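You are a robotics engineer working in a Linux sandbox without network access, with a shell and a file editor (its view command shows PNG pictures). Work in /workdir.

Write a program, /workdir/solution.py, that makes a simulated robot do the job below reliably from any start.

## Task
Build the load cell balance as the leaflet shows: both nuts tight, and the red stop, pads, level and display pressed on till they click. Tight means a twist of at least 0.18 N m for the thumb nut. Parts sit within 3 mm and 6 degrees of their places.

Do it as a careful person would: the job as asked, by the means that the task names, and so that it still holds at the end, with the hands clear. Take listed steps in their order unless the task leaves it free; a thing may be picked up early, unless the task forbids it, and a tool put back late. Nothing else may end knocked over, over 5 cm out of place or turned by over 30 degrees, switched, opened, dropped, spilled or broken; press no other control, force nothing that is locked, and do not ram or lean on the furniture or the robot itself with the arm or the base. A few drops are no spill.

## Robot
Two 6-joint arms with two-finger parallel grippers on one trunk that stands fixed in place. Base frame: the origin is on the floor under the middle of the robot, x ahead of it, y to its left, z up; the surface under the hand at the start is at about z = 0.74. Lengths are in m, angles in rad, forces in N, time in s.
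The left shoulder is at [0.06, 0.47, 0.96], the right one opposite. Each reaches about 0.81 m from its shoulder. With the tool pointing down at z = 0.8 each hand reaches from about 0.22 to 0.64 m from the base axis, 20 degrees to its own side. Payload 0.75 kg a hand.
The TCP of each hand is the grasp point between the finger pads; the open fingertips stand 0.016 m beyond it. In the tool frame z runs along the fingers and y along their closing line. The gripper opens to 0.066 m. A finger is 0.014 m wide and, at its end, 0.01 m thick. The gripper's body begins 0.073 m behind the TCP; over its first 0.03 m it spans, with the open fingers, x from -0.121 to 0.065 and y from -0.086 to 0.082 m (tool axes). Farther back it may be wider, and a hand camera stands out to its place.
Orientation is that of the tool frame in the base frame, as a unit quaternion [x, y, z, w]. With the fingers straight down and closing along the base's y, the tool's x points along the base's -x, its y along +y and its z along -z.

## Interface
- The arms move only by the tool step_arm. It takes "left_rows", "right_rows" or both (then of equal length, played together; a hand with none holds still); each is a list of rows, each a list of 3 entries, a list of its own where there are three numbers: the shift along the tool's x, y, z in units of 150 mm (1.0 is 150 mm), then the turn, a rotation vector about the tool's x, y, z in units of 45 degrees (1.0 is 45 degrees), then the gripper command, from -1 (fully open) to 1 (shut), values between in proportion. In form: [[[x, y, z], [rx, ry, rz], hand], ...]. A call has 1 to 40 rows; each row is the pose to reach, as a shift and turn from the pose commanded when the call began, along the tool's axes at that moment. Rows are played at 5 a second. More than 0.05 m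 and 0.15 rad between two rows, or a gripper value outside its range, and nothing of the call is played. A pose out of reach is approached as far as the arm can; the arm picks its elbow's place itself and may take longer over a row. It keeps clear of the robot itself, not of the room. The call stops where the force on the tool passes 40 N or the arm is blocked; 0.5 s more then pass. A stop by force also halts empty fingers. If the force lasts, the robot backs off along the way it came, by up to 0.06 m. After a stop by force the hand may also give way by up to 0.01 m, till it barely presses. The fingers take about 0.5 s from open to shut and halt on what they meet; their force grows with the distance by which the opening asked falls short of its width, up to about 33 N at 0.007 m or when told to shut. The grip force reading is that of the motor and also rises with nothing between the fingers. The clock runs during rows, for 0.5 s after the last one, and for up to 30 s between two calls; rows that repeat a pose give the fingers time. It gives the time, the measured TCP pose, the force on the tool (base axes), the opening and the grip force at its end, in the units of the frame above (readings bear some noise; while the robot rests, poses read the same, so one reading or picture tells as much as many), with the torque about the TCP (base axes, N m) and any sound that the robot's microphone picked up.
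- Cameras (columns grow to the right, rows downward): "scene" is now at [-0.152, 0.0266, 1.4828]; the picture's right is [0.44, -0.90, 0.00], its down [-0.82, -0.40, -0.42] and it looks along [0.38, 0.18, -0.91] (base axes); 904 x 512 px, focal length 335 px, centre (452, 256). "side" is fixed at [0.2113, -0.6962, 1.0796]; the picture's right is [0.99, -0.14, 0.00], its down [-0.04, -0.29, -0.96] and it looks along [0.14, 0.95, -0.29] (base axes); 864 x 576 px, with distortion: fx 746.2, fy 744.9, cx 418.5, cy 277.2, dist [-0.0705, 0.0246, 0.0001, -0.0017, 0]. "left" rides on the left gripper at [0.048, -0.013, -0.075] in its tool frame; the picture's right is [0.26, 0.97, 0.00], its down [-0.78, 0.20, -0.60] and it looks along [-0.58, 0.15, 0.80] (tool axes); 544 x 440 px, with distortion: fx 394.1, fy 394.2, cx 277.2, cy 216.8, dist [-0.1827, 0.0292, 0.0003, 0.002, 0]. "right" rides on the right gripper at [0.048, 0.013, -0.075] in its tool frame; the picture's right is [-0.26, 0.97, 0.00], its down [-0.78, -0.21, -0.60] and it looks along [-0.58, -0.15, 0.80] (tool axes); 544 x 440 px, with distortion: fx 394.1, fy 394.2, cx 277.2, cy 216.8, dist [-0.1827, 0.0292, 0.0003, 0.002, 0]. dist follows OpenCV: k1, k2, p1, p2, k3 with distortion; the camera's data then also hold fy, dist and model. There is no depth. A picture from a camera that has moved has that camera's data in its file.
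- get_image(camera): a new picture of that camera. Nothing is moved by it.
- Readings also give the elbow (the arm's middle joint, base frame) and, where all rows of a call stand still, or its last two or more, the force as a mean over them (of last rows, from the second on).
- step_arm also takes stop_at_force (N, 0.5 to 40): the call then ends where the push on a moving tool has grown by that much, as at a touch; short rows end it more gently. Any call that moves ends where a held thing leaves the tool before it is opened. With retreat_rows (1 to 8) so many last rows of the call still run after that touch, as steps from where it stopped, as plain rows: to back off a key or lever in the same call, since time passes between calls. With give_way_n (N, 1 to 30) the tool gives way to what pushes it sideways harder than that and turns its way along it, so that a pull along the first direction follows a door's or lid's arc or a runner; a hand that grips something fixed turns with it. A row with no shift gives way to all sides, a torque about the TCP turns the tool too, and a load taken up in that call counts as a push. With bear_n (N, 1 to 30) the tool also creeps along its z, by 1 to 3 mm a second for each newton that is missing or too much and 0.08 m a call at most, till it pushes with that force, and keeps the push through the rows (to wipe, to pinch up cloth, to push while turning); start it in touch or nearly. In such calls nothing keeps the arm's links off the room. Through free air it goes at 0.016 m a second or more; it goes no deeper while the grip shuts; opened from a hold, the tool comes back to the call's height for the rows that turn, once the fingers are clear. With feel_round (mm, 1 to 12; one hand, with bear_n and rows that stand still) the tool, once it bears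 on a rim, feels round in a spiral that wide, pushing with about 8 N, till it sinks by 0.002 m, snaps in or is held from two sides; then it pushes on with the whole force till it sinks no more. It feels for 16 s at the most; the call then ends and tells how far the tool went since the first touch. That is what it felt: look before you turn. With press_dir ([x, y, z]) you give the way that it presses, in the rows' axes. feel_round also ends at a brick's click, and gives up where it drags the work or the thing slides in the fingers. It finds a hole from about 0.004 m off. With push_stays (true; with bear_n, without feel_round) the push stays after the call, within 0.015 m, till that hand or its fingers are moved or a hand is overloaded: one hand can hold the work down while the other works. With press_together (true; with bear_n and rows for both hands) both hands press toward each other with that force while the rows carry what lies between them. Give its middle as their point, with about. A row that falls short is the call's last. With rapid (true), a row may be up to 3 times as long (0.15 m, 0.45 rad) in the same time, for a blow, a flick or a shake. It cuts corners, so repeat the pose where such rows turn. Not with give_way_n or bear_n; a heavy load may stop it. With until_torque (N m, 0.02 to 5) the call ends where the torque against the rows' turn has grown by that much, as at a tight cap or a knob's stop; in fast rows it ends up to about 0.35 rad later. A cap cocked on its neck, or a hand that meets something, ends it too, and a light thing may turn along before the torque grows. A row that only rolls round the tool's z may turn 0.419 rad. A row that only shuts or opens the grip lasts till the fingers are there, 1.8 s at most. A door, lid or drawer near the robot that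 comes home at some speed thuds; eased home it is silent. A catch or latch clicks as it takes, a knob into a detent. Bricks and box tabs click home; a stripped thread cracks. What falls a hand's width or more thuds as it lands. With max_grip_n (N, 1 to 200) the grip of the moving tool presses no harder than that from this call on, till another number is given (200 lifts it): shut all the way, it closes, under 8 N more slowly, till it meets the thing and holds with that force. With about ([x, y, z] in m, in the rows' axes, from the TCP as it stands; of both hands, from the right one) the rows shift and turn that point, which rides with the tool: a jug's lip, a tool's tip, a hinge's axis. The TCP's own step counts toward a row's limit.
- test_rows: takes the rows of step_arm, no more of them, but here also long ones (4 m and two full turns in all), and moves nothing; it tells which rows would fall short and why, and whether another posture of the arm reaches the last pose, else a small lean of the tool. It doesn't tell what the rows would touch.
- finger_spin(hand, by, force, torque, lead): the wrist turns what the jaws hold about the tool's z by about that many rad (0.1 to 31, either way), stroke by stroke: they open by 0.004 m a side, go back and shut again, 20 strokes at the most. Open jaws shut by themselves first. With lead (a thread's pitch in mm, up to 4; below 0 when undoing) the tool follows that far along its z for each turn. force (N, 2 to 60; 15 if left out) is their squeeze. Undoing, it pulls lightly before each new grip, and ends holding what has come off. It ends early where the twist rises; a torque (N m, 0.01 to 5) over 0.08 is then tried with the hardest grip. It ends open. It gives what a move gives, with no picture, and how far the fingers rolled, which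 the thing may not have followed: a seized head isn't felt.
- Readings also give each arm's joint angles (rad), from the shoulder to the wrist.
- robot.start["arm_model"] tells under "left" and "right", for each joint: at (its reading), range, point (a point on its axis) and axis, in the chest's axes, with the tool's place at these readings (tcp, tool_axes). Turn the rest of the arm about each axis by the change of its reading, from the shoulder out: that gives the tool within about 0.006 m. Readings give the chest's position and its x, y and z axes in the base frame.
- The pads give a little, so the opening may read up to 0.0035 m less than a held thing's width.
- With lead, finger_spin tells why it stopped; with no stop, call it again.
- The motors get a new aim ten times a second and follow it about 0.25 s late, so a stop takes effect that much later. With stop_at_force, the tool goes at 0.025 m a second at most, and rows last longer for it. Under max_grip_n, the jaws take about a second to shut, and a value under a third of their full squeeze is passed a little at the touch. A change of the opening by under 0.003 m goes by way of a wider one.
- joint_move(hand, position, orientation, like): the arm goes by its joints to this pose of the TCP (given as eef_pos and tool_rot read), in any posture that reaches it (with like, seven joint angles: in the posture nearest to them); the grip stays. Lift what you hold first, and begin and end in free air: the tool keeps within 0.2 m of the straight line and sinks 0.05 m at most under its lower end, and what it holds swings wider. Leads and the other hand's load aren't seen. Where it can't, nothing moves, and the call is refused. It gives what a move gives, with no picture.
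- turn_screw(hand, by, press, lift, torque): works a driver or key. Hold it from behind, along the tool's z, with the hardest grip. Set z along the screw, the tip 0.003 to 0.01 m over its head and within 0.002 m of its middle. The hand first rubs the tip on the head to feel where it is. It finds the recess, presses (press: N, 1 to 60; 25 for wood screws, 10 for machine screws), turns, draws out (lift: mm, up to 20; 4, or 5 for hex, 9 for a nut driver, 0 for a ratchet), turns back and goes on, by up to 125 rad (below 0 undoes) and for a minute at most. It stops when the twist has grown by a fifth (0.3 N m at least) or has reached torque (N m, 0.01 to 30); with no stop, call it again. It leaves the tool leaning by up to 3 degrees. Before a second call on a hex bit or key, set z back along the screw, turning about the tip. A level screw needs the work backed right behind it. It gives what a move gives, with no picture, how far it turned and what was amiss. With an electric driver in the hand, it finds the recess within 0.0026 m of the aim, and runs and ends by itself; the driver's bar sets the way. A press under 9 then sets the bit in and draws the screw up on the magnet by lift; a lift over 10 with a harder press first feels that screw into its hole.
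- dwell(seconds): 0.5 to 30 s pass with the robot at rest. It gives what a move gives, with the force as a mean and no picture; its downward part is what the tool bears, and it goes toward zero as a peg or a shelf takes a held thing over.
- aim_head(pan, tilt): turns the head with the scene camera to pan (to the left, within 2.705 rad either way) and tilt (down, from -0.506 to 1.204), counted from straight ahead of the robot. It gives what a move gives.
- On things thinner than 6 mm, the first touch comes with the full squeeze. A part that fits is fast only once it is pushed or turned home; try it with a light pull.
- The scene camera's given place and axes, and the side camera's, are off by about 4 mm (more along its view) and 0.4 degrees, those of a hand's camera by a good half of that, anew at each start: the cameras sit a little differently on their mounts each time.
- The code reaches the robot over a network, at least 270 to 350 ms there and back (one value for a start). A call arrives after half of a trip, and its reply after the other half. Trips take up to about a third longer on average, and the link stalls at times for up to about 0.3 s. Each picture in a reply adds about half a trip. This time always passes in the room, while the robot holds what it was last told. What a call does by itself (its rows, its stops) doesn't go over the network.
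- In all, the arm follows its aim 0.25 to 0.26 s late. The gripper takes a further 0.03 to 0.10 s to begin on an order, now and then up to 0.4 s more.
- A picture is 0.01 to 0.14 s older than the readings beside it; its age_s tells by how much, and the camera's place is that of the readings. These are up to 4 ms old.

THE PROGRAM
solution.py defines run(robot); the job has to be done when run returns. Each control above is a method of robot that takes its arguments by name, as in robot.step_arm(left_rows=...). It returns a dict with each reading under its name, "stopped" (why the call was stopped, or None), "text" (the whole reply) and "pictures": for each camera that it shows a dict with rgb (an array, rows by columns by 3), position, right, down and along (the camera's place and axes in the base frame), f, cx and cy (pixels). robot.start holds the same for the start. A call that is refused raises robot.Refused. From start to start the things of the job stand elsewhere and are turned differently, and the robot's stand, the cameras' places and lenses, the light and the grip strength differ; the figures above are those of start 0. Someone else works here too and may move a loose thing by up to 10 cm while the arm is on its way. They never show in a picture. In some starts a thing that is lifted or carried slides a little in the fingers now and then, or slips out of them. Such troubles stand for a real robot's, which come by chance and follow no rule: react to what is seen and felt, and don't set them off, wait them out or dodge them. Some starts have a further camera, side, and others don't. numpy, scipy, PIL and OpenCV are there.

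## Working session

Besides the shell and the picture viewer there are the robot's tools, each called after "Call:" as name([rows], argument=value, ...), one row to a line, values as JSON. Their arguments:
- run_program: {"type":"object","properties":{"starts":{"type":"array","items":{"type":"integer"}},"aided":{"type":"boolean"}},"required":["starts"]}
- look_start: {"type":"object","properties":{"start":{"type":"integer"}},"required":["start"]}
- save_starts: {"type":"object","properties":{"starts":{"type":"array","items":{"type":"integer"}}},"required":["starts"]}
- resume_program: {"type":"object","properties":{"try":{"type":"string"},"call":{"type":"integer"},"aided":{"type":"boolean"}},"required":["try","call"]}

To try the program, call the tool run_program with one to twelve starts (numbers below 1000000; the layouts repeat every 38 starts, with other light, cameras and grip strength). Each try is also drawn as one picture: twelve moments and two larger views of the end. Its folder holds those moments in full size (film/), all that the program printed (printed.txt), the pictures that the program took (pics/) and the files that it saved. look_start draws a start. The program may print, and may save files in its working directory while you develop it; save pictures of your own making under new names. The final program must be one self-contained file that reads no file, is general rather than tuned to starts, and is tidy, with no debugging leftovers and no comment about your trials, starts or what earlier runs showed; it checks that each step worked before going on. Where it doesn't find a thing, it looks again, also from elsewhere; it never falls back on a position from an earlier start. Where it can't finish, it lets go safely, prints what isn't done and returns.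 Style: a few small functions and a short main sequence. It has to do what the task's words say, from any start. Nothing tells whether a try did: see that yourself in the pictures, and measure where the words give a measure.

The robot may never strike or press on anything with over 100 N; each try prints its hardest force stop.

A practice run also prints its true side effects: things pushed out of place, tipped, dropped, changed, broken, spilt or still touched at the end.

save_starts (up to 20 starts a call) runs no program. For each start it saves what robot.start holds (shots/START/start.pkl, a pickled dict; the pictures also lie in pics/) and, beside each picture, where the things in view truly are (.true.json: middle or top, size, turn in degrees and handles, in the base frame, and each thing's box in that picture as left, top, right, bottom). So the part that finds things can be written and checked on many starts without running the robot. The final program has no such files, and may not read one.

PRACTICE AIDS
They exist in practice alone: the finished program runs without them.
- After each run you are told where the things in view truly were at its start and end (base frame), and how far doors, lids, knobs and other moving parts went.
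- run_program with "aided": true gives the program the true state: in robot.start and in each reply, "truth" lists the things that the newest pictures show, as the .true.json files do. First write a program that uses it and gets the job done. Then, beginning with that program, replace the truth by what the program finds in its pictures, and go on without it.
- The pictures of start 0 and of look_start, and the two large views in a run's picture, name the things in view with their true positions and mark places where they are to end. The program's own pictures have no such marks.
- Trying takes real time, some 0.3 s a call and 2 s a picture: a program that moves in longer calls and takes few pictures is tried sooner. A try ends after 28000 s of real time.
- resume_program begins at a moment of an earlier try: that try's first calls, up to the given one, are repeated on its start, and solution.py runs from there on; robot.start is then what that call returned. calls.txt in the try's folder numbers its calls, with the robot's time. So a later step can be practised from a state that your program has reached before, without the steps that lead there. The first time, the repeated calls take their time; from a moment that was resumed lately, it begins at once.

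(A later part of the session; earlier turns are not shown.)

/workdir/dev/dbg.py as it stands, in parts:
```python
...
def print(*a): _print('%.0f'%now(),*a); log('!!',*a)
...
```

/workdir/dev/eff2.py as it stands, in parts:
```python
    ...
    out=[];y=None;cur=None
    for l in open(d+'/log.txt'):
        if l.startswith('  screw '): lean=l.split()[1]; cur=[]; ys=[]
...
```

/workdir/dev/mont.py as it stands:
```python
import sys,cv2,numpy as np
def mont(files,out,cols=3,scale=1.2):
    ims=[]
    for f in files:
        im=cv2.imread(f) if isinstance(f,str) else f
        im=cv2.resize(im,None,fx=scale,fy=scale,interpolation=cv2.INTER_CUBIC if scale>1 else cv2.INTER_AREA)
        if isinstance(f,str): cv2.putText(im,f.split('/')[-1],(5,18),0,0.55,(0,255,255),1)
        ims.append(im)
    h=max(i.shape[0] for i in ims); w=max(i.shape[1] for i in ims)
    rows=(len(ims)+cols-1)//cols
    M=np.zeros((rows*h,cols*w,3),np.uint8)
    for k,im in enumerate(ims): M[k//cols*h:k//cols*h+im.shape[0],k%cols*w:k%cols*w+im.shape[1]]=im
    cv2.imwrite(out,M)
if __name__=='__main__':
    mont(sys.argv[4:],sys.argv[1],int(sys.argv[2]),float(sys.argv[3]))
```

```bash
cd /workdir; grep -H "pan off\|pushed" runs/0[23]*/log.txt | sed 's/runs\///; s/\/log.txt//' | cut -c1-200; cat dev/notes.py; cat dev/py; cat dev/pan2.py | head -60
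```

```text
028_start78:  pan off [-0.21 -2.77] 1.91 0.93 (436.0 55.0 837.0 -48.0) (437.0 58.0 808.0 -90.0)
028_start78:  pushed right 0.04 [-1.26 -1.31 -1.07] 4.9
028_start78:  pan off [ 0.48 -0.29] -0.18 1.27 (437.0 58.0 835.0 -48.0) (437.0 58.0 808.0 -90.0)
028_start80:  pan off [0.65 7.44] 1.6 4.49 (437.0 -35.0 837.0 -53.0) (437.0 -42.0 808.0 -90.0)
028_start80:  pushed right 0.0 [ 0.02  0.62 -0.06] 5.9
028_start80:  pan off [1.06 0.22] -0.77 1.61 (437.0 -42.0 835.0 -54.0) (437.0 -42.0 808.0 -90.0)
028_start81:  pan off [-0.44  2.08] -0.39 1.49 (437.0 10.0 835.0 -153.0) (437.0 8.0 808.0 -89.0)
028_start81:  pushed right 0.0 [-0.23  0.77 -0.37] 4.6
028_start81:  pan off [ 0.23 -0.03] -0.53 1.44 (437.0 7.0 835.0 -154.0) (437.0 8.0 808.0 -89.0)
028_start82:  pan off [ 2.77 10.16] 1.43 4.94 (438.0 -30.0 837.0 -131.0) (437.0 -41.0 808.0 91.0)
028_start82:  pushed right 0.0 [-0.27 -0.93 -0.46] 5.8
028_start82:  pan off [-0.03 -0.74] -1.77 1.7 (436.0 -41.0 835.0 -130.0) (437.0 -41.0 808.0 91.0)
028_start83:  pan off [-0.22 -1.3 ] -0.78 1.42 (436.0 56.0 835.0 1.0) (437.0 58.0 808.0 90.0)
028_start85:  pan off [-1.49  2.26] -0.32 1.42 (434.0 60.0 835.0 -73.0) (436.0 58.0 808.0 -90.0)
028_start85:  pushed right 0.26 [-0.42  0.   -0.16] 4.2
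028_start85:  pan off [ 0.15 -1.46] -0.44 1.31 (436.0 57.0 835.0 -72.0) (436.0 58.0 808.0 -90.0)
028_start87:  pan off [-1.73  7.12] 1.72 4.51 (434.0 65.0 837.0 146.0) (436.0 58.0 808.0 -90.0)
028_start87:  pushed right 0.17 [-1.21 -0.43 -0.95] 5.7
028_start87:  pan off [2.05 0.45] -0.69 1.47 (438.0 58.0 835.0 142.0) (436.0 58.0 808.0 -90.0)
028_start87:  pushed right 0.09 [ 0.2  -0.89  0.82] 4.9
028_start87:  pan off [-0.35 -0.07] -1.28 1.07 (435.0 58.0 835.0 143.0) (436.0 58.0 808.0 -90.0)
028_start91:  pan off [-0.6  -1.43] -1.69 1.93 (435.0 -44.0 835.0 -48.0) (437.0 -42.0 808.0 90.0)
028_start92:  pan off [2.54 9.49] 1.26 4.8 (437.0 -37.0 837.0 48.0) (436.0 -45.0 808.0 -90.0)
028_start92:  pushed right 0.0 [ 0.61  0.54 -0.25] 6.3
028_start92:  pan off [ 0.87 -0.96] -0.67 2.05 (435.0 -47.0 835.0 48.0) (436.0 -45.0 808.0 -90.0)
028_start93:  pan off [-1.44 -1.09] -0.87 1.31 (436.0 56.0 835.0 25.0) (438.0 57.0 808.0 -90.0)
028_start93:  pushed right 0.0 [-0.42  0.18 -0.22] 5.6
028_start93:  pan off [0.7  0.18] -0.9 1.22 (438.0 58.0 835.0 25.0) (438.0 57.0 808.0 -90.0)
028_start94:  pan off [-1.3 -0.9] -1.09 0.82 (435.0 105.0 835.0 41.0) (437.0 107.0 808.0 91.0)
031_start100:  pan off [-1.54 -3.08] 0.78 2.38 (434.0 -46.0 837.0 50.0) (436.0 -42.0 808.0 90.0)
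031_start100:  pushed right 0.0 [ 0.41  0.15 -1.4 ] 4.3
031_start100:  pan off [0.16 1.09] -1.17 1.68 (436.0 -41.0 835.0 51.0) (436.0 -42.0 808.0 90.0)
031_start101:  pan off [-1.51 10.2 ] 1.82 4.5 (434.0 68.0 837.0 95.0) (437.0 58.0 808.0 -89.0)
031_start101:  pushed right 0.13 [0.61 1.1  0.1 ] 5.6
031_start101:  pan off [1.34 1.03] 0.01 1.46 (438.0 59.0 835.0 93.0) (437.0 58.0 808.0 -89.0)
031_start104:  pan off [-1.76  7.45] 1.64 4.5 (434.0 64.0 837.0 43.0) (437.0 57.0 808.0 -91.0)
031_start104:  pushed right 0.17 [ 0.1   0.7  -1.72] 5.1
031_start104:  pan off [ 1.98 -0.54] 0.03 1.4 (438.0 57.0 835.0 41.0) (437.0 57.0 808.0 -91.0)
031_start104:  pushed right 0.35 [ 0.25  0.22 -1.95] 5.3
031_start104:  pan off [-0.55  1.09] -0.67 1.17 (435.0 58.0 835.0 42.0) (437.0 57.0 808.0 -91.0)
031_start105:  pan off [-0.24  3.21] 1.21 3.14 (386.0 61.0 836.0 78.0) (386.0 58.0 808.0 -90.0)
031_start105:  pushed right 0.0 [-0.07  0.51  1.2 ] 4.3
031_start105:  pan off [-0.14 -0.27] 0.11 1.48 (386.0 57.0 835.0 78.0) (386.0 58.0 808.0 -90.0)
031_start106:  pan off [-3.36  6.25] 1.47 4.93 (481.0 65.0 837.0 -111.0) (485.0 59.0 808.0 90.0)
031_start106:  pushed right 0.44 [-0.31  0.14  1.17] 5.5
031_start106:  pan off [0.68 0.35] -1.15 1.29 (485.0 59.0 835.0 -113.0) (485.0 59.0 808.0 90.0)
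031_start109:  pan off [-2.63  3.79] 1.06 3.98 (433.0 60.0 837.0 62.0) (436.0 56.0 808.0 -90.0)
031_start109:  pushed right 0.35 [-0.73  0.67 -0.21] 4.8
031_start109:  pan off [0.58 0.15] -1.1 1.26 (436.0 56.0 835.0 61.0) (436.0 56.0 808.0 -90.0)
031_start95:  pan off [-6.22  6.82] 1.1 5.16 (378.0 114.0 837.0 -123.0) (385.0 108.0 808.0 90.0)
031_start95:  pushed right 0.44 [-0.58  1.13 -0.98] 5.4
031_start95:  pan off [0.43 0.7 ] -0.93 1.34 (385.0 109.0 835.0 -125.0) (385.0 108.0 808.0 90.0)
031_start96:  pan off [-4.82  0.33] 2.36 2.83 (431.0 57.0 838.0 -1.0) (437.0 57.0 808.0 89.0)
031_start96:  pushed right 0.26 [-0.7   0.05 -3.95] 6.0
031_start96:  pan off [-0.13  0.1 ] 0.23 1.38 (436.0 57.0 835.0 0.0) (437.0 57.0 808.0 89.0)
031_start99:  pan off [ 2.49 -1.68] -1.36 1.03 (438.0 56.0 835.0 -7.0) (436.0 58.0 808.0 90.0)
031_start99:  pushed left 0.0 [-0.46  0.06  0.49] 6.1
031_start99:  pan off [-1.26 -0.17] -1.55 1.62 (435.0 58.0 835.0 -7.0) (436.0 58.0 808.0 90.0)
032_start102:  pan off [1.21 3.76] 0.98 3.13 (494.0 11.0 837.0 -32.0) (494.0 7.0 808.0 92.0)
032_start102:  pushed right 0.0 [ 0.18 -0.42 -1.07] 5.0
032_start102:  pan off [-0.07 -0.05] -0.51 1.32 (493.0 6.0 835.0 -32.0) (494.0 7.0 808.0 92.0)
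032_start103:  pan off [ 1.8  -6.81] 1.24 2.49 (436.0 153.0 838.0 -160.0) (435.0 160.0 808.0 90.0)
032_start103:  pushed left 0.0 [-0.11 -0.46 -0.53] 6.0
032_start103:  pan off [-1.67  0.74] -1.35 1.2 (433.0 161.0 835.0 -162.0) (435.0 160.0 808.0 90.0)
032_start103:  pushed left 0.0 [-0.03  0.58  0.21] 6.1
032_start103:  pan off [-1.08  0.19] -1.73 1.05 (433.0 160.0 835.0 -163.0) (435.0 160.0 808.0 90.0)
032_start111:  pan off [-0.14 -1.9 ] -0.64 1.08 (437.0 4.0 835.0 39.0) (438.0 6.0 808.0 90.0)
032_start111:  pushed right 0.0 [ 0.1  -0.76 -1.74] 5.5
032_start111:  pan off [-0.2  -1.31] -0.41 1.32 (437.0 4.0 835.0 40.0) (438.0 6.0 808.0 90.0)
032_start112:  pan off [0.1  1.94] -0.12 1.4 (435.0 59.0 835.0 42.0) (435.0 58.0 808.0 -90.0)
032_start112:  pushed right 0.04 [0.12 0.37 1.8 ] 5.7
032_start112:  pan off [-0.14  0.46] 0.3 1.33 (435.0 58.0 835.0 42.0) (435.0 58.0 808.0 -90.0)
032_start113:  pan off [2.46 8.71] 1.47 4.97 (390.0 -84.0 837.0 -134.0) (388.0 -92.0 808.0 -90.0)
032_start113:  pushed right 0.0 [-0.18 -0.21 -0.29] 5.8
032_start113:  pan off [ 0.07 -0.51] -0.5 1.89 (387.0 -94.0 835.0 -134.0) (388.0 -92.0 808.0 -90.0)
032_start136:  pan off [ 0.43 -1.11] -0.84 1.25 (485.0 6.0 835.0 136.0) (485.0 7.0 808.0 90.0)
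032_start145:  pan off [-0.06  2.14] -0.65 1.72 (436.0 -41.0 835.0 151.0) (436.0 -42.0 808.0 -90.0)
032_start145:  pushed right 0.0 [-0.14  0.18 -1.24] 4.2
032_start145:  pan off [-0.22 -0.87] -1.06 1.37 (436.0 -44.0 835.0 151.0) (436.0 -42.0 808.0 -90.0)
032_start77:  pan off [-0.66  6.25] 1.59 4.5 (433.0 16.0 837.0 -149.0) (434.0 10.0 808.0 -90.0)
032_start77:  pushed right 0.0 [-1.02  0.19 -0.29] 5.8
032_start77:  pan off [-0.21 -0.24] -0.35 1.57 (433.0 10.0 835.0 -149.0) (434.0 10.0 808.0 -90.0)
032_start79:  pan off [1.   1.65] -1.88 1.4 (437.0 -42.0 835.0 -43.0) (436.0 -44.0 808.0 -91.0)
032_start79:  pushed right 0.0 [ 0.12 -0.09  0.95] 4.9
032_start79:  pan off [ 0.2  -0.46] -1.55 1.51 (436.0 -44.0 835.0 -43.0) (436.0 -44.0 808.0 -91.0)
032_start86:  pan off [0.79 1.83] -1.17 1.36 (386.0 -90.0 835.0 113.0) (386.0 -92.0 808.0 90.0)
032_start86:  pushed right 0.0 [0.1  0.43 0.11] 4.4
032_start86:  pan off [ 0.16 -0.19] -1.14 1.11 (386.0 -92.0 835.0 113.0) (386.0 -92.0 808.0 90.0)
032_start97:  pan off [1.57 8.56] 1.39 4.65 (487.0 -35.0 837.0 -26.0) (486.0 -43.0 808.0 92.0)
032_start97:  pushed right 0.0 [ 1.03  0.51 -1.01] 5.7
032_start97:  pan off [ 0.88 -0.52] -0.71 1.78 (486.0 -44.0 835.0 -26.0) (486.0 -43.0 808.0 92.0)
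033_start102:  pan off [0.79 7.5 ] 1.73 4.23 (490.0 14.0 837.0 -28.0) (490.0 7.0 808.0 92.0)
033_start102:  pushed right 0.04 [-0.74  0.21 -0.59] 4.9
033_start102:  pan off [ 1.18 -0.59] -0.85 1.21 (491.0 6.0 835.0 -30.0) (490.0 7.0 808.0 92.0)
033_start110:  pan off [-6.02  7.76] 0.72 5.04 (379.0 116.0 837.0 82.0) (386.0 109.0 808.0 90.0)
033_start110:  pushed right 0.35 [-0.43  0.17 -0.2 ] 5.9
033_start110:  pan off [-0.26 -1.15] -1.38 1.02 (385.0 108.0 835.0 84.0) (386.0 109.0 808.0 90.0)
033_start111:  pan off [-0.35 -1.61] -0.81 1.28 (437.0 4.0 835.0 39.0) (438.0 6.0 808.0 90.0)
033_start114:  pan off [ 1.26 -1.63] -0.82 0.86 (389.0 104.0 835.0 -90.0) (388.0 106.0 808.0 -89.0)
033_start114:  pushed right 0.35 [ 0.27 -0.5  -0.46] 4.8
033_start114:  pan off [ 0.39 -0.85] -0.46 1.15 (388.0 105.0 835.0 -90.0) (388.0 106.0 808.0 -89.0)
033_start127:  pan off [ 2.24 -0.2 ] -1.51 0.83 (437.0 107.0 835.0 0.0) (436.0 107.0 808.0 90.0)
033_start127:  pushed left 0.0 [-0.15  0.14 -1.19] 6.1
033_start127:  pan off [-0.87 -0.1 ] -1.74 2.0 (435.0 107.0 835.0 0.0) (436.0 107.0 808.0 90.0)
033_start128:  pan off [2.41 3.56] 1.01 3.79 (388.0 9.0 837.0 47.0) (386.0 6.0 808.0 89.0)
033_start128:  pushed right 0.0 [ 0.23 -0.51  1.05] 4.6
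033_start128:  pan off [ 0.29 -0.5 ] -0.78 1.47 (386.0 5.0 835.0 46.0) (386.0 6.0 808.0 89.0)
033_start135:  pan off [1.42 9.56] 1.41 4.36 (487.0 -28.0 837.0 -12.0) (487.0 -37.0 808.0 90.0)
033_start135:  pushed right 0.0 [-0.16  0.45  1.38] 5.4
033_start135:  pan off [-2.31 -0.75] -0.58 1.79 (484.0 -38.0 835.0 -10.0) (487.0 -37.0 808.0 90.0)
033_start135:  pushed right 0.0 [2.06 0.38 2.93] 5.1
033_start140:  pan off [-2.07  7.85] 2.42 4.65 (488.0 15.0 837.0 -29.0) (491.0 7.0 808.0 90.0)
033_start140:  pushed right 0.17 [-0.42 -0.16 -0.07] 5.8
033_start140:  pan off [2.9  0.75] -1.16 1.15 (493.0 7.0 835.0 -32.0) (491.0 7.0 808.0 90.0)
033_start140:  pushed right 0.0 [ 0.85 -0.05  1.05] 5.6
033_start140:  pan off [1.19 0.25] -1.33 0.89 (491.0 7.0 835.0 -31.0) (491.0 7.0 808.0 90.0)
033_start144:  pan off [0.55 7.97] 0.5 3.04 (487.0 65.0 837.0 -112.0) (487.0 58.0 808.0 90.0)
033_start144:  pushed right 0.26 [-1.62 -1.01 -1.85] 5.9
033_start144:  pan off [-1.18 -1.72] -1.03 1.03 (486.0 56.0 835.0 -108.0) (487.0 58.0 808.0 90.0)
033_start144:  pushed right 0.04 [ 0.29 -0.43 -1.34] 5.0
033_start144:  pan off [ 0.63 -0.06] -1.28 0.76 (487.0 57.0 835.0 -108.0) (487.0 58.0 808.0 90.0)
033_start145:  pan off [1.2  2.56] -0.8 1.76 (435.0 -40.0 835.0 152.0) (435.0 -42.0 808.0 -90.0)
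033_start145:  pushed right 0.0 [-0.37 -0.21  0.84] 5.9
033_start145:  pan off [-0.23  0.35] -1.12 1.69 (434.0 -42.0 835.0 152.0) (435.0 -42.0 808.0 -90.0)
035_start115:  pan off [-0.66  6.74] 1.49 4.57 (433.0 15.0 837.0 -148.0) (435.0 9.0 808.0 -90.0)
035_start115:  pushed right 0.0 [-0.3   0.78  1.1 ] 5.1
035_start115:  pan off [0.06 0.24] -1.23 1.32 (434.0 9.0 835.0 -148.0) (435.0 9.0 808.0 -90.0)
035_start117:  pan off [1.42 1.77] -0.94 1.75 (439.0 -40.0 835.0 -40.0) (437.0 -42.0 808.0 -90.0)
035_start117:  pushed right 0.0 [ 1.12  0.45 -0.28] 4.4
035_start117:  pan off [0.35 0.94] -1.46 1.59 (437.0 -41.0 835.0 -40.0) (437.0 -42.0 808.0 -90.0)
035_start119:  pan off [-0.8  1.5] -0.75 1.1 (435.0 9.0 835.0 -153.0) (436.0 8.0 808.0 -90.0)
035_start122:  pan off [ 2.46 -0.21] -0.62 1.47 (389.0 57.0 835.0 15.0) (387.0 58.0 808.0 89.0)
035_start122:  pushed right 0.13 [ 0.67 -0.95 -0.81] 5.9
035_start122:  pan off [ 0.62 -0.03] -1.04 1.2 (387.0 57.0 835.0 15.0) (387.0 58.0 808.0 89.0)
035_start123:  pan off [ 2.52 -0.5 ] -1.22 1.01 (437.0 56.0 835.0 -153.0) (435.0 57.0 808.0 -90.0)
035_start123:  pushed right 0.26 [ 0.64 -0.09  1.58] 3.8
035_start123:  pan off [0.08 0.16] -0.99 1.25 (434.0 57.0 835.0 -153.0) (435.0 57.0 808.0 -90.0)
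035_start125:  pan off [-1.86  1.12] -0.63 1.29 (434.0 58.0 835.0 145.0) (436.0 57.0 808.0 -90.0)
035_start125:  pushed right 0.44 [-0.94 -0.07 -0.68] 4.9
035_start125:  pan off [ 0.49 -0.14] -0.92 1.37 (436.0 57.0 835.0 145.0) (436.0 57.0 808.0 -90.0)
035_start129:  pan off [2.58 8.78] 1.59 4.79 (439.0 -33.0 837.0 -54.0) (437.0 -41.0 808.0 90.0)
035_start129:  pushed right 0.0 [-0.42  0.66  1.25] 6.0
035_start129:  pan off [0.88 0.74] -0.75 1.95 (437.0 -41.0 835.0 -54.0) (437.0 -41.0 808.0 90.0)
035_start131:  pan off [-1.2  -0.63] -0.28 1.26 (434.0 57.0 835.0 25.0) (436.0 58.0 808.0 -91.0)
035_start133:  pan off [-5.87  6.04] 2.02 5.27 (380.0 114.0 837.0 -122.0) (386.0 108.0 808.0 90.0)
035_start133:  pushed right 0.44 [-1.19  0.96  0.01] 6.1
035_start133:  pan off [-0.31  0.2 ] -0.49 1.22 (385.0 108.0 835.0 -122.0) (386.0 108.0 808.0 90.0)
035_start135:  pan off [1.19 8.63] 1.57 4.76 (486.0 -30.0 837.0 -25.0) (486.0 -38.0 808.0 93.0)
035_start135:  pushed right 0.0 [-0.37  0.31 -1.67] 5.9
035_start135:  pan off [ 0.38 -0.72] -0.44 1.84 (486.0 -39.0 835.0 -26.0) (486.0 -38.0 808.0 93.0)
035_start98:  pan off [ 1.4  -2.16] -0.3 1.45 (487.0 3.0 837.0 135.0) (486.0 6.0 808.0 90.0)
035_start98:  pushed right 0.35 [ 0.52  0.66 -1.05] 5.6
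035_start98:  pan off [-0.03 -0.65] -1.3 1.38 (485.0 5.0 835.0 135.0) (486.0 6.0 808.0 90.0)
from viz import *
K={k.name:k for k in (STOP,SPACER,CELL,NUT,CARRIER,PAD,LEVEL,DISPLAY,PAN,BASE)}
def notes(run):
    f=open(f'/workdir/runs/{run}/notes.pkl','rb'); out=[]
    while True:
        try: out.append(pickle.load(f))
        except Exception: return out
def view(d):
    return vof(dict(d,image=cv2.imdecode(d['jpg'],1),free=cv2.imdecode(d['free'],0)))
def kind_of(d):
    k=K[d['kind']]
    return next((p for p in POSTURES.get(k,[]) if 'size' in d and np.allclose(np.ptp(p.corners,axis=0),d['size'])),k)
def pic(d,label='',crop=300,scale=1.4):
    v=view(d); k=kind_of(d); u=v.project(apply(d['fit'],k.corners.mean(0)))
    im=draw(v,[(k.shape,d['fit'])],scale=2,crop=(u,crop) if crop else None)
    im=cv2.resize(im,None,fx=scale/2,fy=scale/2,interpolation=cv2.INTER_AREA)
    cv2.putText(im,'%s %s %.2f %d'%(label,d['tag'],d['share'],d['hits']),(4,14),0,0.45,(0,255,255),1,cv2.LINE_AA); return im
if __name__=='__main__':
    ims=[]; crop=int(sys.argv[1])
    for a in sys.argv[2:]:
        run,ids=a.split(':'); r,s=run.split('/'); N=notes('%03d_start%s'%(int(r),s))
        ims+=[pic(N[int(i)],run+':'+i,crop,420/crop if crop else 0.8) for i in ids.split(',')]
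    cols=min(len(ims),3 if len(ims)<=9 else 4)
    while len(ims)%cols: ims.append(ims[0]*0)
    cv2.imwrite('/tmp/n.png',np.vstack([np.hstack(ims[i:i+cols]) for i in range(0,len(ims),cols)]))
#!/bin/bash
cd /workdir; PYTHONPATH=$PYTHONPATH:/workdir/dev OMP_NUM_THREADS=1 OPENBLAS_NUM_THREADS=1 exec python3 "$@"
import glob,pickle,sys,numpy as np
np.set_printoptions(precision=0,suppress=True,linewidth=200)
for p in sys.argv[1:]:
  for r in sorted(glob.glob('/workdir/runs/%03d_*'%int(p))):
    f=open(r+'/notes.pkl','rb'); N=[]
    while True:
        try: d=pickle.load(f); d.pop('jpg'); N.append(d)
        except Exception: break
    k=next((i for i,d in enumerate(N) if d['kind']=='pan' and d['tag']=='built'),None)
    if k is None: continue
    def g(d,n):
        t=[t for t in d['truth'] if t['name']==n]; return t[0] if t else None
    c=next(g(d,'pan carrier') for d in N[:k+1][::-1] if g(d,'pan carrier'))
    d=N[k-2]; tool=min(d['tools'],key=lambda t:np.linalg.norm(t[:3,3]-np.array(c['centre'])*1000))
    a,b=g(d,'round pan'),g(N[k],'round pan')
    o=lambda t:(np.array(t['centre'])-c['centre'])*1000
    print(r.split('/')[-1],'tool',tool[:3,3]-np.array(c['centre'])*1000,'z',(tool[:3,2]*100),'held',o(a),a['tilt'],'after',o(b),b['tilt'])
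```

```bash
cd /workdir; cat dev/viz.py | head -40; sed -n 1,140p src/g_survey.py; python3 -c "
from PIL import Image
print(Image.open('runs/038_start203/film/11_1791s.png').size)"; ls shots | tr '\n' ' '
```

```text
import sys; sys.path.insert(0,'/workdir/dev')
from sol import *
from mont import mont
import pickle, json
np.set_printoptions(precision=3,suppress=True,linewidth=220)
def load(path):
    d=json.load(open(path.replace('.png','.json'))); d['rgb']=cv2.imread(path)[:,:,::-1].copy(); return d
def draw(v,items=(),scale=2,gamma=0.8,mask=True,crop=None,text=None):
    im=(255*(v.image[:,:,::-1]/255)**gamma)
    if mask: im=im*(1-0.25*(1-v.free[...,None]))+(1-v.free[...,None])*np.array([50,0,0])
    im=cv2.resize(np.clip(im,0,255).astype(np.uint8),None,fx=scale,fy=scale,interpolation=cv2.INTER_CUBIC)
    cols=[(255,0,255),(0,255,255),(255,255,0),(0,0,255)]
    for k,(shape,pose) in enumerate(items):
        _,uv,n,c,ok=v.outline(shape,inv(v.pose)@pose)
        for u,o in zip(uv,ok):
            if abs(u).max()<2000 and (o or not mask): cv2.circle(im,tuple(np.round(((u+.5)*scale-.5)*16).astype(int)),18,cols[k%4],-1,cv2.LINE_AA,4)
    if crop is not None:
        u,w=crop; u=np.array(u)*scale; x0,y0=np.clip((u-w*scale/2).astype(int),0,np.array(im.shape[1::-1])-w*scale); im=im[y0:y0+w*scale,x0:x0+w*scale].copy()
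    if text: cv2.putText(im,text,(4,16),0,0.5,(0,255,255),1,cv2.LINE_AA)
    return im
def vof(d):
    v=View.__new__(View); v.image=d['image'].astype(np.float32); v.free=d['free'].astype(np.float32); v.focal,v.centre,v.dist,v.pose=d['focal'],d['centre'],d['dist'],d['pose']; return v
def logof(n):
    import glob; return pickle.load(open(glob.glob('/workdir/runs/%03d_*/log.pkl'%n)[0],'rb'))

# ---------------------------------------------------------------- surveying the bench

MAP_POINTS = np.dstack(np.meshgrid(*map(np.arange, MAP_SHAPE[::-1]))) * CELL_SIZE + MAP_CORNER


def from_above(view, image, z):
    """What a picture shows of each cell of the map, at a height."""
    return sample(image, view.project(np.dstack([MAP_POINTS, np.full(MAP_SHAPE, z)])))


def colours_of(view):
    """Masks of the picture by colour, with the green of the bench as the measure."""
    logs = np.log(view.image + 8)
    tint = np.dstack([logs[..., 0] - logs[..., 1], logs[..., 1] - logs[..., 2], logs.mean(2)])
    bench = from_above(view, tint, TABLE).reshape(-1, 3)
    red, yellow, light = np.moveaxis(tint - np.median(bench[(bench[:, 0] < -0.09) & (bench[:, 1] > 0.03)], 0), 2, 0)
    hue, strength = np.degrees(np.arctan2(yellow, red)), np.hypot(red, yellow)

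    def hues(low, high, least):
        return (hue > low) & (hue < high) & (strength > least)
    green = (strength < 0.085) & (abs(light + 0.1) < 0.8)
    masks = {"red": hues(-20, 17, 0.45), "orange": hues(17, 46, 0.4), "brass": hues(46, 75, 0.35),
             "lime": hues(70, 130, 0.15) & (light > 0.15), "blue": hues(-150, -95, 0.3), "grey": strength < 0.33,
             "black": (light < -0.4) & (strength < 0.4), "white": (light > 0.25) & (red < 0.3) & (yellow > -0.3)}
    return {"green": green * view.free, **{name: (mask & ~green) * view.free for name, mask in masks.items()}}


def stencil(bodies, grow):
    """A kernel on the map's grid that covers the bodies' footprint and a margin round it."""
    half = int(max(norm(body[:, :2], axis=1).max() for body in bodies) / CELL_SIZE) + 10
    fine = np.zeros((6 * half + 3,) * 2, np.uint8)
    for body in bodies:
        cv2.fillConvexPoly(fine, cv2.convexHull(np.round(body[:, :2] * 3 / CELL_SIZE + 3 * half + 1).astype(np.int32)), 1)
    near = cv2.distanceTransform(1 - fine, cv2.DIST_L2, 5) * CELL_SIZE / 3 <= grow
    return cv2.resize(near.astype(np.float32), None, fx=1 / 3, fy=1 / 3, interpolation=cv2.INTER_AREA)


def matches(view, colours, kind, ground):
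    """The poses on the bench at which a kind of part shows, best first, with their scores."""
    height = kind.bodies[0][:, 2].max()
    layers = [(from_above(view, np.minimum(sum(colours[name] for name in names.split()), 1), TABLE + height / 2), share)
              for names, share in kind.paint.items()]
    ground, scores = from_above(view, ground, TABLE + height / 2), []
    yaws = [0] if kind.turns == 24 else np.arange(0, 2 * np.pi / kind.turns / kind.guises, np.pi / 30)
    for yaw in yaws:
        bodies = Thing(kind, rz(yaw)).bodies
        inside, ring = stencil(bodies, 0), stencil(bodies, 0.4 * height + 10) - stencil(bodies, 0.4 * height + 3)
        shares = [np.minimum(cv2.filter2D(layer, -1, inside / inside.sum()) / share, 1) for layer, share in layers]
        scores.append(np.prod(shares, 0) * cv2.filter2D(ground, -1, ring / ring.sum()) ** 2)
    score, turn, found = np.max(scores, 0), np.argmax(scores, 0), []
    while score.max() > 0.12 and len(found) < 8:
        cell = np.unravel_index(score.argmax(), MAP_SHAPE)
        found.append((score[cell], at(*MAP_POINTS[cell], TABLE) @ rz(yaws[turn[cell]])))
        cv2.circle(score, cell[::-1], int(4 + norm(kind.corners[:, :2], axis=1).max() / CELL_SIZE), 0, -1)
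    return found


def find_base(view):
    colours = colours_of(view)
    fits = [view.fit(plate_shape, pose @ at(z=PLATE_TOP) @ rz(turn), [8, 8, 0.1, 0.001, 0.001, 0.1])
            for score, pose in matches(view, colours, BASE, colours["green"])[:1] if score > 0.4 for turn in (0, np.pi)]
    if not fits:
        raise Trouble("the base is not to be seen")

    def darkness(fit):
        return -sample(view.image, view.project(apply(fit.pose, prism(BRACKET_RIMS, 0, 4, DARK, np.zeros(3))[:, :3]))[None]).mean()
    pose = max(fits, key=darkness).pose
    return at(*pose[:2, 3], TABLE + PLATE_TOP) @ rz(yaw_of(pose))


def find_parts(bench, view, kinds):
    """The loose parts of these kinds that may show in a picture, with their scores."""
    for thing in bench.built.values():
        for body in thing.bodies:
            view.hide(body, 1)
    colours, unknown = colours_of(view), view.free.copy()
    view.hide(apply(bench.plate, PLATE_BODIES[0]), 1)
    ground = np.maximum.reduce([colours["green"], colours["white"] * (1 - view.free), 1 - unknown])
    colours.update({name: colours[name] * view.free for name in ("white", "grey")})
    for kind in kinds:
        for score, pose in matches(view, colours, kind, ground):
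            sightline = (view.pose - pose)[:3, 3]
            raised = at(*sightline * PLATE_TOP / sightline[2]) @ pose
            on_base = (abs((inv(bench.plate) @ raised)[:2, 3]) < PLATE_BODIES[0].max(0)[:2]).all()
            doubts = sum(norm((pose - miss.pose)[:2, 3]) < 20 for miss in bench.misses if miss.kind is kind)
            if any(norm((pose - arm.shoulder)[:2, 3]) < REACH for arm in bench.arms):
                yield score * 0.6 ** doubts, Thing(kind, raised if on_base else pose)


def find_clutter(bench, view):
    """How high the things that are no part of the job can be at the most."""
    for body in bench.bodies():
        view.hide(body, 2)
    green = colours_of(view)["green"]
    other = cv2.morphologyEx(view.free - green, cv2.MORPH_OPEN, np.ones((2, 2)))
    solid = np.cumprod([from_above(view, other, TABLE + z) > 0.5 for z in range(4, 240, 12)], 0)
    off_bench = np.cumsum(from_above(view, green, TABLE) > 0.5, 1) < 3
    stand = np.clip(1.5 * (STAND - MAP_POINTS[..., 0]), 2, 45)
    return (TABLE + np.where(off_bench, stand, 12 * solid.sum(0))).astype(np.float32)


class Bench:
    """What is known of the bench, and the arms that work at it."""

    def __init__(self, robot):
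        self.robot, self.arms = robot, [Arm(robot, "left"), Arm(robot, "right")]
        self.plate, self.clutter = None, np.full(MAP_SHAPE, TABLE, np.float32)
        self.loose, self.built = [], {}
        self.held = None    # a loose thing and its grasp
        self.taken_from = None
        self.arm = None     # the arm that worked last
        self.misses = []    # things that were not where they seemed to be
        self.snags = []     # poses of a tool at which taking a part failed

    @property
    def to_do(self):
        return [step for step in STEPS if step.name not in self.built]

    def bodies(self, but=None, ahead=0):
        things = [thing for thing in [*self.loose, *self.built.values()] if thing is not but]
        things += [Thing(step.kind, self.seat(step)) for step in self.to_do[:ahead]]
        base = [] if self.plate is None else [apply(self.plate, body) for body in PLATE_BODIES]
        return base + [body for thing in things for body in thing.bodies]

    def seat(self, step):
        if step.host in self.built:
            return self.built[step.host].pose @ step.place
        return next((self.seat(host) for host in STEPS if host.name == step.host), self.plate) @ step.place

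    def allow_for_sliding(self, spread):
        """Doubts the arms' poses anew, since they are reckoned from a base that may have slid."""
        for arm in self.arms:
            link = inv(arm.shoulder) @ self.plate
            change = np.array([twist(link @ nudge(step) @ inv(link)) for step in np.diag([1, 1, 0.1, 0, 0, 0.01]) * spread])
            arm.doubt[12:, 12:] += change.T @ change

    def head_picture(self, pan):
        for arm in self.arms:
            park(self, arm)
(640, 400)
0 1 10 11 12 13 14 15 16 17 18 19 2 20 21 22 23 24 25 26 27 28 29 3 30 31 32 33 34 35 36 37 4 5 6 7 8 9 
```

```bash
cd /workdir; cat src/d_arm.py; sed -n 1,80p src/e_plan.py
```

```text
# ---------------------------------------------------------------- the arms

UPPER_ARM, FOREARM, HAND = 305.9, 300.1, 199.7
OPEN = 66.0
REACH = 770.0        # along the bench, from the shoulder
STAND = 232.0        # nearer than this, the arms shun the robot's own stand
STRAIGHTEST = 0.2    # the least bend of the elbow
STIFFNESS = np.array([200, 250, 300, 100, 150, 10])   # N m for each rad that a joint trails its command
DOWN = ry(np.pi)
LAG = np.array([[-2.3, -10, -13, -2.5, -3.5, -2.5], [2.3, -6, -1, 1.2, 3.5, 3]]) / 1000   # command less angle, each way
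LAG_SPREAD = np.array([2, 15, 6, 2, 4, 2]) / 1000
LAG_GAIN = np.array([0.12, 0.5, 0.3, 0.12, 0.3, 0.12])
WIGGLE = np.array([0, 0, 0, 0, 0, 0.008])   # keeps fine commands out of the controller's dead band
MOUNT_SPREAD = [2] * 3 + [0.003] * 3
ERROR_SPREAD = np.r_[0.04, 0.02, 0.02, 0.07, 0.07, 0.03, MOUNT_SPREAD, 12, 12, 6, 0.006, 0.006, 0.01]


def forward(q):
    """The tool's pose from the shoulder."""
    return (rz(q[0]) @ ry(q[1]) @ at(z=UPPER_ARM) @ ry(q[2]) @ at(z=FOREARM)
            @ rz(q[3]) @ ry(q[4]) @ rz(q[5]) @ at(z=HAND))


def joints(pose, least=0.0):
    """The joint angles that put the tool at a pose from the shoulder, or as near as the elbow allows."""
    x, y, z = wrist = pose[:3, 3] - HAND * pose[:3, 2]
    elbow = np.arccos(np.clip((wrist @ wrist - UPPER_ARM ** 2 - FOREARM ** 2) / (2 * UPPER_ARM * FOREARM), -1, np.cos(least)))
    lift = np.arctan2(np.hypot(x, y), z) - np.arctan2(FOREARM * np.sin(elbow), UPPER_ARM + FOREARM * np.cos(elbow))
    swing = np.arctan2(y, x)
    r = (rz(swing) @ ry(lift + elbow)).T @ pose
    return np.array([swing, lift, elbow, np.arctan2(r[1, 2], r[0, 2]), np.arccos(np.clip(r[2, 2], -1, 1)),
                     np.arctan2(r[2, 1], -r[2, 0])])


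class Arm:
    """One arm.  Its poses are the true ones: it corrects for its joints' offsets and friction."""

    def __init__(self, robot, side):
        self.robot, self.side, self.sign = robot, side, 1 if side == "left" else -1
        self.shoulder = at(*1000 * (np.array(robot.start["chest position"]) + robot.start["arm_model"][side]["point"][1]))
        self.error = np.zeros(18)   # of the joints, the camera's mount and the shoulder's pose
        self.doubt = np.diag(ERROR_SPREAD ** 2)
        self.lag, self.opening = LAG.copy(), OPEN
        self.parked = self.calibrated = self.clicked = False
        self.read(robot.start)
        self.command = self.q
        self.mount = inv(self.shoulder @ forward(self.q)) @ View(robot.start["pictures"][side]).pose

    def read(self, reply):
        turn = Rotation.from_quat(reply[self.side + "_tool_rot"]).as_matrix()
        self.q = joints(inv(self.shoulder) @ frame(turn, 1000 * np.array(reply[self.side + "_eef_pos"])))
        self.gap, self.reply = 1000 * reply[self.side + "_finger_gap"], reply
        for sound in re.findall(r"snap|pop", "".join(re.findall(r"heard:.*", reply["text"]))):
            self.clicked = sound == "snap"

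    def poses(self, error, q=None):
        """The tool's and the camera's pose, given these errors."""
        tool = self.shoulder @ nudge(error[12:]) @ forward((self.q if q is None else q) + error[:6])
        return tool, tool @ nudge(error[6:12]) @ self.mount

    @property
    def tool(self):
        return self.poses(self.error)[0]

    def solve(self, pose):
        return joints(inv(self.shoulder @ nudge(self.error[12:])) @ pose, STRAIGHTEST) - self.error[:6]

    def reaches(self, pose):
        return self.solve(pose)[2] + self.error[2] > STRAIGHTEST + 0.01

    def strain(self, pose):
        """How awkward a pose is for the arm; infinite where it is out of reach."""
        q = self.solve(pose) + self.error[:6]
        if not (STRAIGHTEST + 0.13 < q[2] < 2.5 and abs(q[3]) < 1.3 and 0.3 < q[4] < 2.05 and abs(q[5]) < 2.85):
            return np.inf
        return 12 * max(0, 0.8 - q[2]) ** 2 + 0.05 * q[5] ** 2

    def call(self, control, **arguments):
        try:
            self.read(getattr(self.robot, control)(**arguments))
        except self.robot.Refused as refusal:
            raise Trouble("the robot refused a move: %s" % refusal)

    def rest(self):
        """Sets the command anew where the arm stands, after a call that left it unknown."""
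        pose = self.shoulder @ forward(self.q)
        self.command = self.q
        self.call("joint_move", hand=self.side, position=list(pose[:3, 3] / 1000),
                  orientation=list(Rotation.from_matrix(pose[:3, :3]).as_quat()), like=self.reply[self.side + "_joint angles"])

    def play(self, commands, **options):
        """Sends joint commands as rows, with rows put between those that lie too far apart."""
        poses = [forward(self.command)]
        for a, b in zip([self.command, *commands], commands):
            step = twist(inv(forward(a)) @ forward(b))
            count = int(max(norm(step[:3]) / 45, norm(step[3:]) / 0.135)) + 1
            poses += [forward(q) for q in np.linspace(a, b, count + 1)[1:]]
        for k in range(0, len(poses) - 1, 40):
            steps = [twist(inv(poses[k]) @ pose) for pose in poses[k + 1:k + 41]]
            rows = [[list(s[:3] / 150), list(s[3:] / (np.pi / 4)), 1 - 2 * self.opening / OPEN] for s in steps]
            self.call("step_arm", **{self.side + "_rows": rows}, **options)
            self.command = joints(poses[k + len(rows)])
            if stopped := self.reply["stopped"]:
                self.rest()
                raise (Trouble if "left the tool" in stopped else Blocked)("the arm was " + stopped.split(";")[0])

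    def lags(self, q):
        """Command less angle for each way that the joints turn, with the arm's weight to be lifted."""
        lags = self.lag.copy()
        lags[0, 1] -= 0.025 * np.sin(q[1]) + 0.019 * np.sin(q[1] + q[2])
        return lags

    def follow(self, path, free=True, finely=False):
        """Goes through joint angles, each command leading by the lag for the way its joint turns."""
        commands, last = [], self.q
        for goal in path:
            way, lags = (goal > last).astype(int), self.lags(goal)
            lead = np.where(goal == last, lags.mean(0), lags[way, range(6)])
            if not commands:
                count = abs(last + lead - self.command).max() / (0.008 if finely else 0.04)
                commands += list(np.linspace(self.command, last + lead, int(count + 0.8) + 1)[1:])
            commands.append(goal + lead)
            turning, last = goal != last, goal
        if finely:
            commands = [command + WIGGLE * (-1) ** k for k, command in enumerate(commands + commands[-1:] * 2)]
        self.play(commands + [last + lead])
        if free:
            lag = self.lag.copy()
            lag[way, range(6)] += turning * LAG_GAIN * np.clip(last - self.q, -0.015, 0.015)
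            self.lag = np.clip(lag, LAG - LAG_SPREAD, LAG + LAG_SPREAD)
            self.command = self.command - (lag - self.lag).sum(0)   # more than friction: the command has drifted

    def line(self, start, goal, step, gently=True):
        """Joint angles along a straight line, `step` mm apart and, if gently, closer at its end."""
        way = twist(inv(start) @ goal)
        count = int(max(norm(way[:3]) / step, norm(way[3:]) / 0.12, gently)) + 1
        shares = np.r_[np.arange(1, count), [count - 0.4, count - 0.1] * gently, count] / count
        return [self.solve(between(start, goal, share)) for share in shares]

    def move(self, goal, step=30, free=True):
        self.follow(self.line(self.tool, goal, step), free)

    def creep(self, goal, free=True):
        """A short and exact move, made with the elbow and the forearm still where the tilt allows."""
        def miss(q):
            return twist(inv(at(*goal[:3, 3])) @ self.poses(self.error, q)[0] @ inv(goal) @ at(*goal[:3, 3]))
        used = np.eye(6)[[0, 1, 4, 5]]
        slopes = np.array([miss(self.q + joint / 1e4) - miss(self.q) for joint in used]).T * 1e4
        turn = np.linalg.solve(slopes[[0, 1, 2, 5]], -miss(self.q)[[0, 1, 2, 5]]) @ used
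        if norm(miss(self.q + turn)[3:]) > 0.022 or abs(turn).max() > 0.04:
            turn = self.solve(goal) - self.q
        self.follow([self.q + share * turn for share in np.linspace(0, 1, int(abs(turn).max() / 0.012) + 3)[1:]], free, True)

    def settle(self, goal, within):
        """Creeps again and again while the tool rests beside its goal, rising only if it must."""
        for _ in range(5):
            *beside, above = (self.tool - goal)[:3, 3]
            if norm(beside) > within or abs(above) > max(2 * within, 1.8):
                self.creep(at(z=min(0, above - 0.3) if above > -1.5 else 1) @ goal)

    def press(self, force, share=1.0):
        """Bears down with a force and no push to the side; a share under 1 lifts against the shoulder's friction."""
        lags = self.lags(self.q)
        lead = lags.mean(0)
        lead[1] = np.interp(share, [0, 1], lags[:, 1])
        levers = np.array([(forward(self.q) - forward(self.q + turn))[2, 3] for turn in np.eye(6) / 1000])
        self.play(np.linspace(self.command, self.q + lead + force * levers / STIFFNESS, 4)[1:])

    def relax(self):
        self.press(0, 0.5)

    def roll(self, angle, step, **options):
        """Rolls the wrist to an angle; tells what stopped it, if anything."""
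        turn = angle - self.command[5]
        turns = np.linspace(0, turn, int(abs(turn) / step) + 2)[1:]
        rows = [[[0, 0, 0], [0, 0, turn / (np.pi / 4)], 1 - 2 * self.opening / OPEN] for turn in turns]
        self.call("step_arm", **{self.side + "_rows": rows}, **options)
        self.command, stopped = np.r_[self.command[:5], angle], self.reply["stopped"]
        if stopped:
            self.rest()
        return stopped or ""

    def grip(self, opening, **options):
        self.opening = min(opening, OPEN)
        self.play([self.command] * 2, **options)

    def look(self):
        """A picture from the hand, at the camera's true pose and with the fingers marked."""
        view = View(self.robot.get_image(camera=self.side)["pictures"][self.side])
        self.q = joints(inv(self.shoulder) @ view.pose @ inv(self.mount))
        view.pose = self.poses(self.error)[1]
        for body in finger_bodies(self.gap):
            view.hide(apply(self.tool, body))
        return view

    def learn(self, view, fit, truly, spread):
        """Corrects the arm's errors by a fit of something whose pose is known (None: its fingers)."""
        seen, error = inv(view.pose) @ fit.pose, self.error

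        def miss(error):
            tool, camera = self.poses(error)
            return twist(inv(camera @ seen) @ (tool if truly is None else truly))
        noise = inv(fit.sharpness + 1e-4 * np.eye(6)) + np.diag(np.square(spread))
        for _ in range(3):
            slopes = np.array([(miss(error + step) - miss(error)) / step.sum() for step in np.diag(ERROR_SPREAD / 1000)]).T
            surprise = miss(error) + slopes @ (self.error - error)
            weight = inv(slopes @ self.doubt @ slopes.T + noise)
            gain = self.doubt @ slopes.T @ weight
            error = self.error - gain @ surprise
        likely = fit.share > 0.6 and surprise @ weight @ surprise < 30 + fit.hits * (fit.share > 0.8)
        if likely:
            self.error, self.doubt = error, self.doubt - gain @ slopes @ self.doubt
            view.pose = self.poses(error)[1]
        return likely


# ---------------------------------------------------------------- planning

CELL_SIZE, MAP_CORNER, MAP_SHAPE = 3.0, np.array([150, -560]), (410, 240)
PINCH = np.array([1.5, 0, 10])   # the point between the pads that is set on a grip
LEANS = np.radians([0, 2.5, 5, 7.5, 10, 15, 20, 25, 30, 35, 40, 45, 50, -8, -16])
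STEEP_BACK = np.radians(-35)     # a lean that only serves to right a fallen part
SKEWS = 0, -0.3, 0.3, -0.55, 0.55
RETAKE = 2.5                     # the cost of setting a part down and taking it anew
RELAY = 30.0                     # and of taking it there by a grasp that cannot seat it either


def cells(points):
    """Column and row on the map of the bench."""
    return np.clip(np.round((np.asarray(points)[..., :2] - MAP_CORNER) / CELL_SIZE).astype(np.int32), 0,
                   np.array(MAP_SHAPE[::-1]) - 1)


def widen(image, mm):
    return cv2.dilate(image, cv2.getStructuringElement(cv2.MORPH_ELLIPSE, (2 * round(mm / CELL_SIZE) + 1,) * 2))


def overlap(heights, points):
    """How deep the points reach into what stands on the bench."""
    column, row = cells(points).T
    return (heights[row, column] - points[:, 2]).max()


@dataclass
class Grasp:
    arm: Arm
    hold: np.ndarray   # the tool's pose in the part's frame
    width: float
    lean: float
    skew: float = 0    # of the fingers to the part's sides, before they shut

    @property
    def span(self):
        return (self.width + 14 * abs(np.sin(self.skew))) / np.cos(self.skew)

    @property
    def opening(self):
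        return min(OPEN, self.span + 14)

    @property
    def tight(self):
        return self.span > OPEN - 6


def grasps(arms, kind):
    for arm, (place, width), lean in itertools.product(arms, kind.grips, [*LEANS, STEEP_BACK] if kind.fell_from else LEANS):
        rise = 7.5 * abs(np.sin(lean)) + 6 * (np.cos(lean) - 1)
        pinch = PINCH * (kind is not NUT, 1, 1)
        yield Grasp(arm, place @ at(z=rise) @ ry(-lean) @ DOWN @ at(*-pinch), width, lean)


class Room:
    """The room that the bench leaves a hand that is to handle a thing, now or some steps ahead."""

    def __init__(self, bench, thing, ahead=0):
        self.known = np.full(MAP_SHAPE, TABLE, np.float32)
        for body in sorted(bench.bodies(thing, ahead), key=lambda body: body[:, 2].max()):
            cv2.fillConvexPoly(self.known, cv2.convexHull(cells(body)), body[:, 2].max())
        self.close, self.clutter = widen(self.known, 4), widen(bench.clutter, 6)
        self.wide, self.snags = np.maximum(widen(self.known, 12), self.clutter), bench.snags

    def best(self, grasp, kind, pose, rise=20):
        """The cost of holding a part at a pose, and that pose turned the best way round."""
        points, best = hand_points(grasp.opening), (np.inf, None)
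        margins = np.where(points[:, 2:] < -20, (0, 0, 6), 0)
        for turn in range(kind.turns):
            turned = pose @ rz(2 * np.pi * turn / kind.turns + grasp.skew)
            tool = turned @ grasp.hold
            cost = grasp.arm.strain(tool)
            if cost < best[0]:
                hand = apply(tool, points) - margins
                cost += grasp.arm.strain(at(z=rise) @ tool) + np.clip(overlap(self.wide, hand) / 15, 0, 4)
                cost += 3 * sum(norm((tool - snag)[:3, 3]) < 20 and abs(tool[:3, 1] @ snag[:3, 1]) > 0.9 for snag in self.snags)
                if cost < best[0] and overlap(self.close, hand) < 0:
                    best = cost, turned
```

```bash
cd /workdir; cat > dev/pan3.py <<'E'
from viz import *
import glob,sys
run=sys.argv[1]
ims=[]
for p in sorted(glob.glob(f'/workdir/runs/{run}/pics/*.png'),key=lambda p:int(p.split('/')[-1].split('_')[0]))[-6:]:
    im=cv2.imread(p); im=cv2.resize(im,(544,440)); cv2.putText(im,p.split('/')[-1],(4,16),0,0.5,(0,255,255),1,cv2.LINE_AA); ims.append(im)
cv2.imwrite('/tmp/n.png',np.vstack([np.hstack(ims[:3]),np.hstack(ims[3:])]))
E
dev/py dev/pan3.py 038_start203; sed -n 815,857p runs/038_start203/calls.txt | awk '{printf "%s:%s ",$1,$4}'
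```

```text
815:step_arm 816:step_arm 817:step_arm 818:step_arm 819:step_arm 820:get_image 821:step_arm 822:joint_move 823:step_arm 824:get_image 825:step_arm 826:get_image 827:step_arm 828:step_arm 829:step_arm 830:aim_head 831:get_image 832:joint_move 833:step_arm 834:get_image 835:step_arm 836:get_image 837:step_arm 838:step_arm 839:step_arm 840:step_arm 841:get_image 842:step_arm 843:get_image 844:step_arm 845:get_image 846:step_arm 847:step_arm 848:step_arm 849:step_arm 850:step_arm 851:step_arm 852:step_arm 853:step_arm 854:get_image 855:step_arm 856:step_arm 857:step_arm 
```

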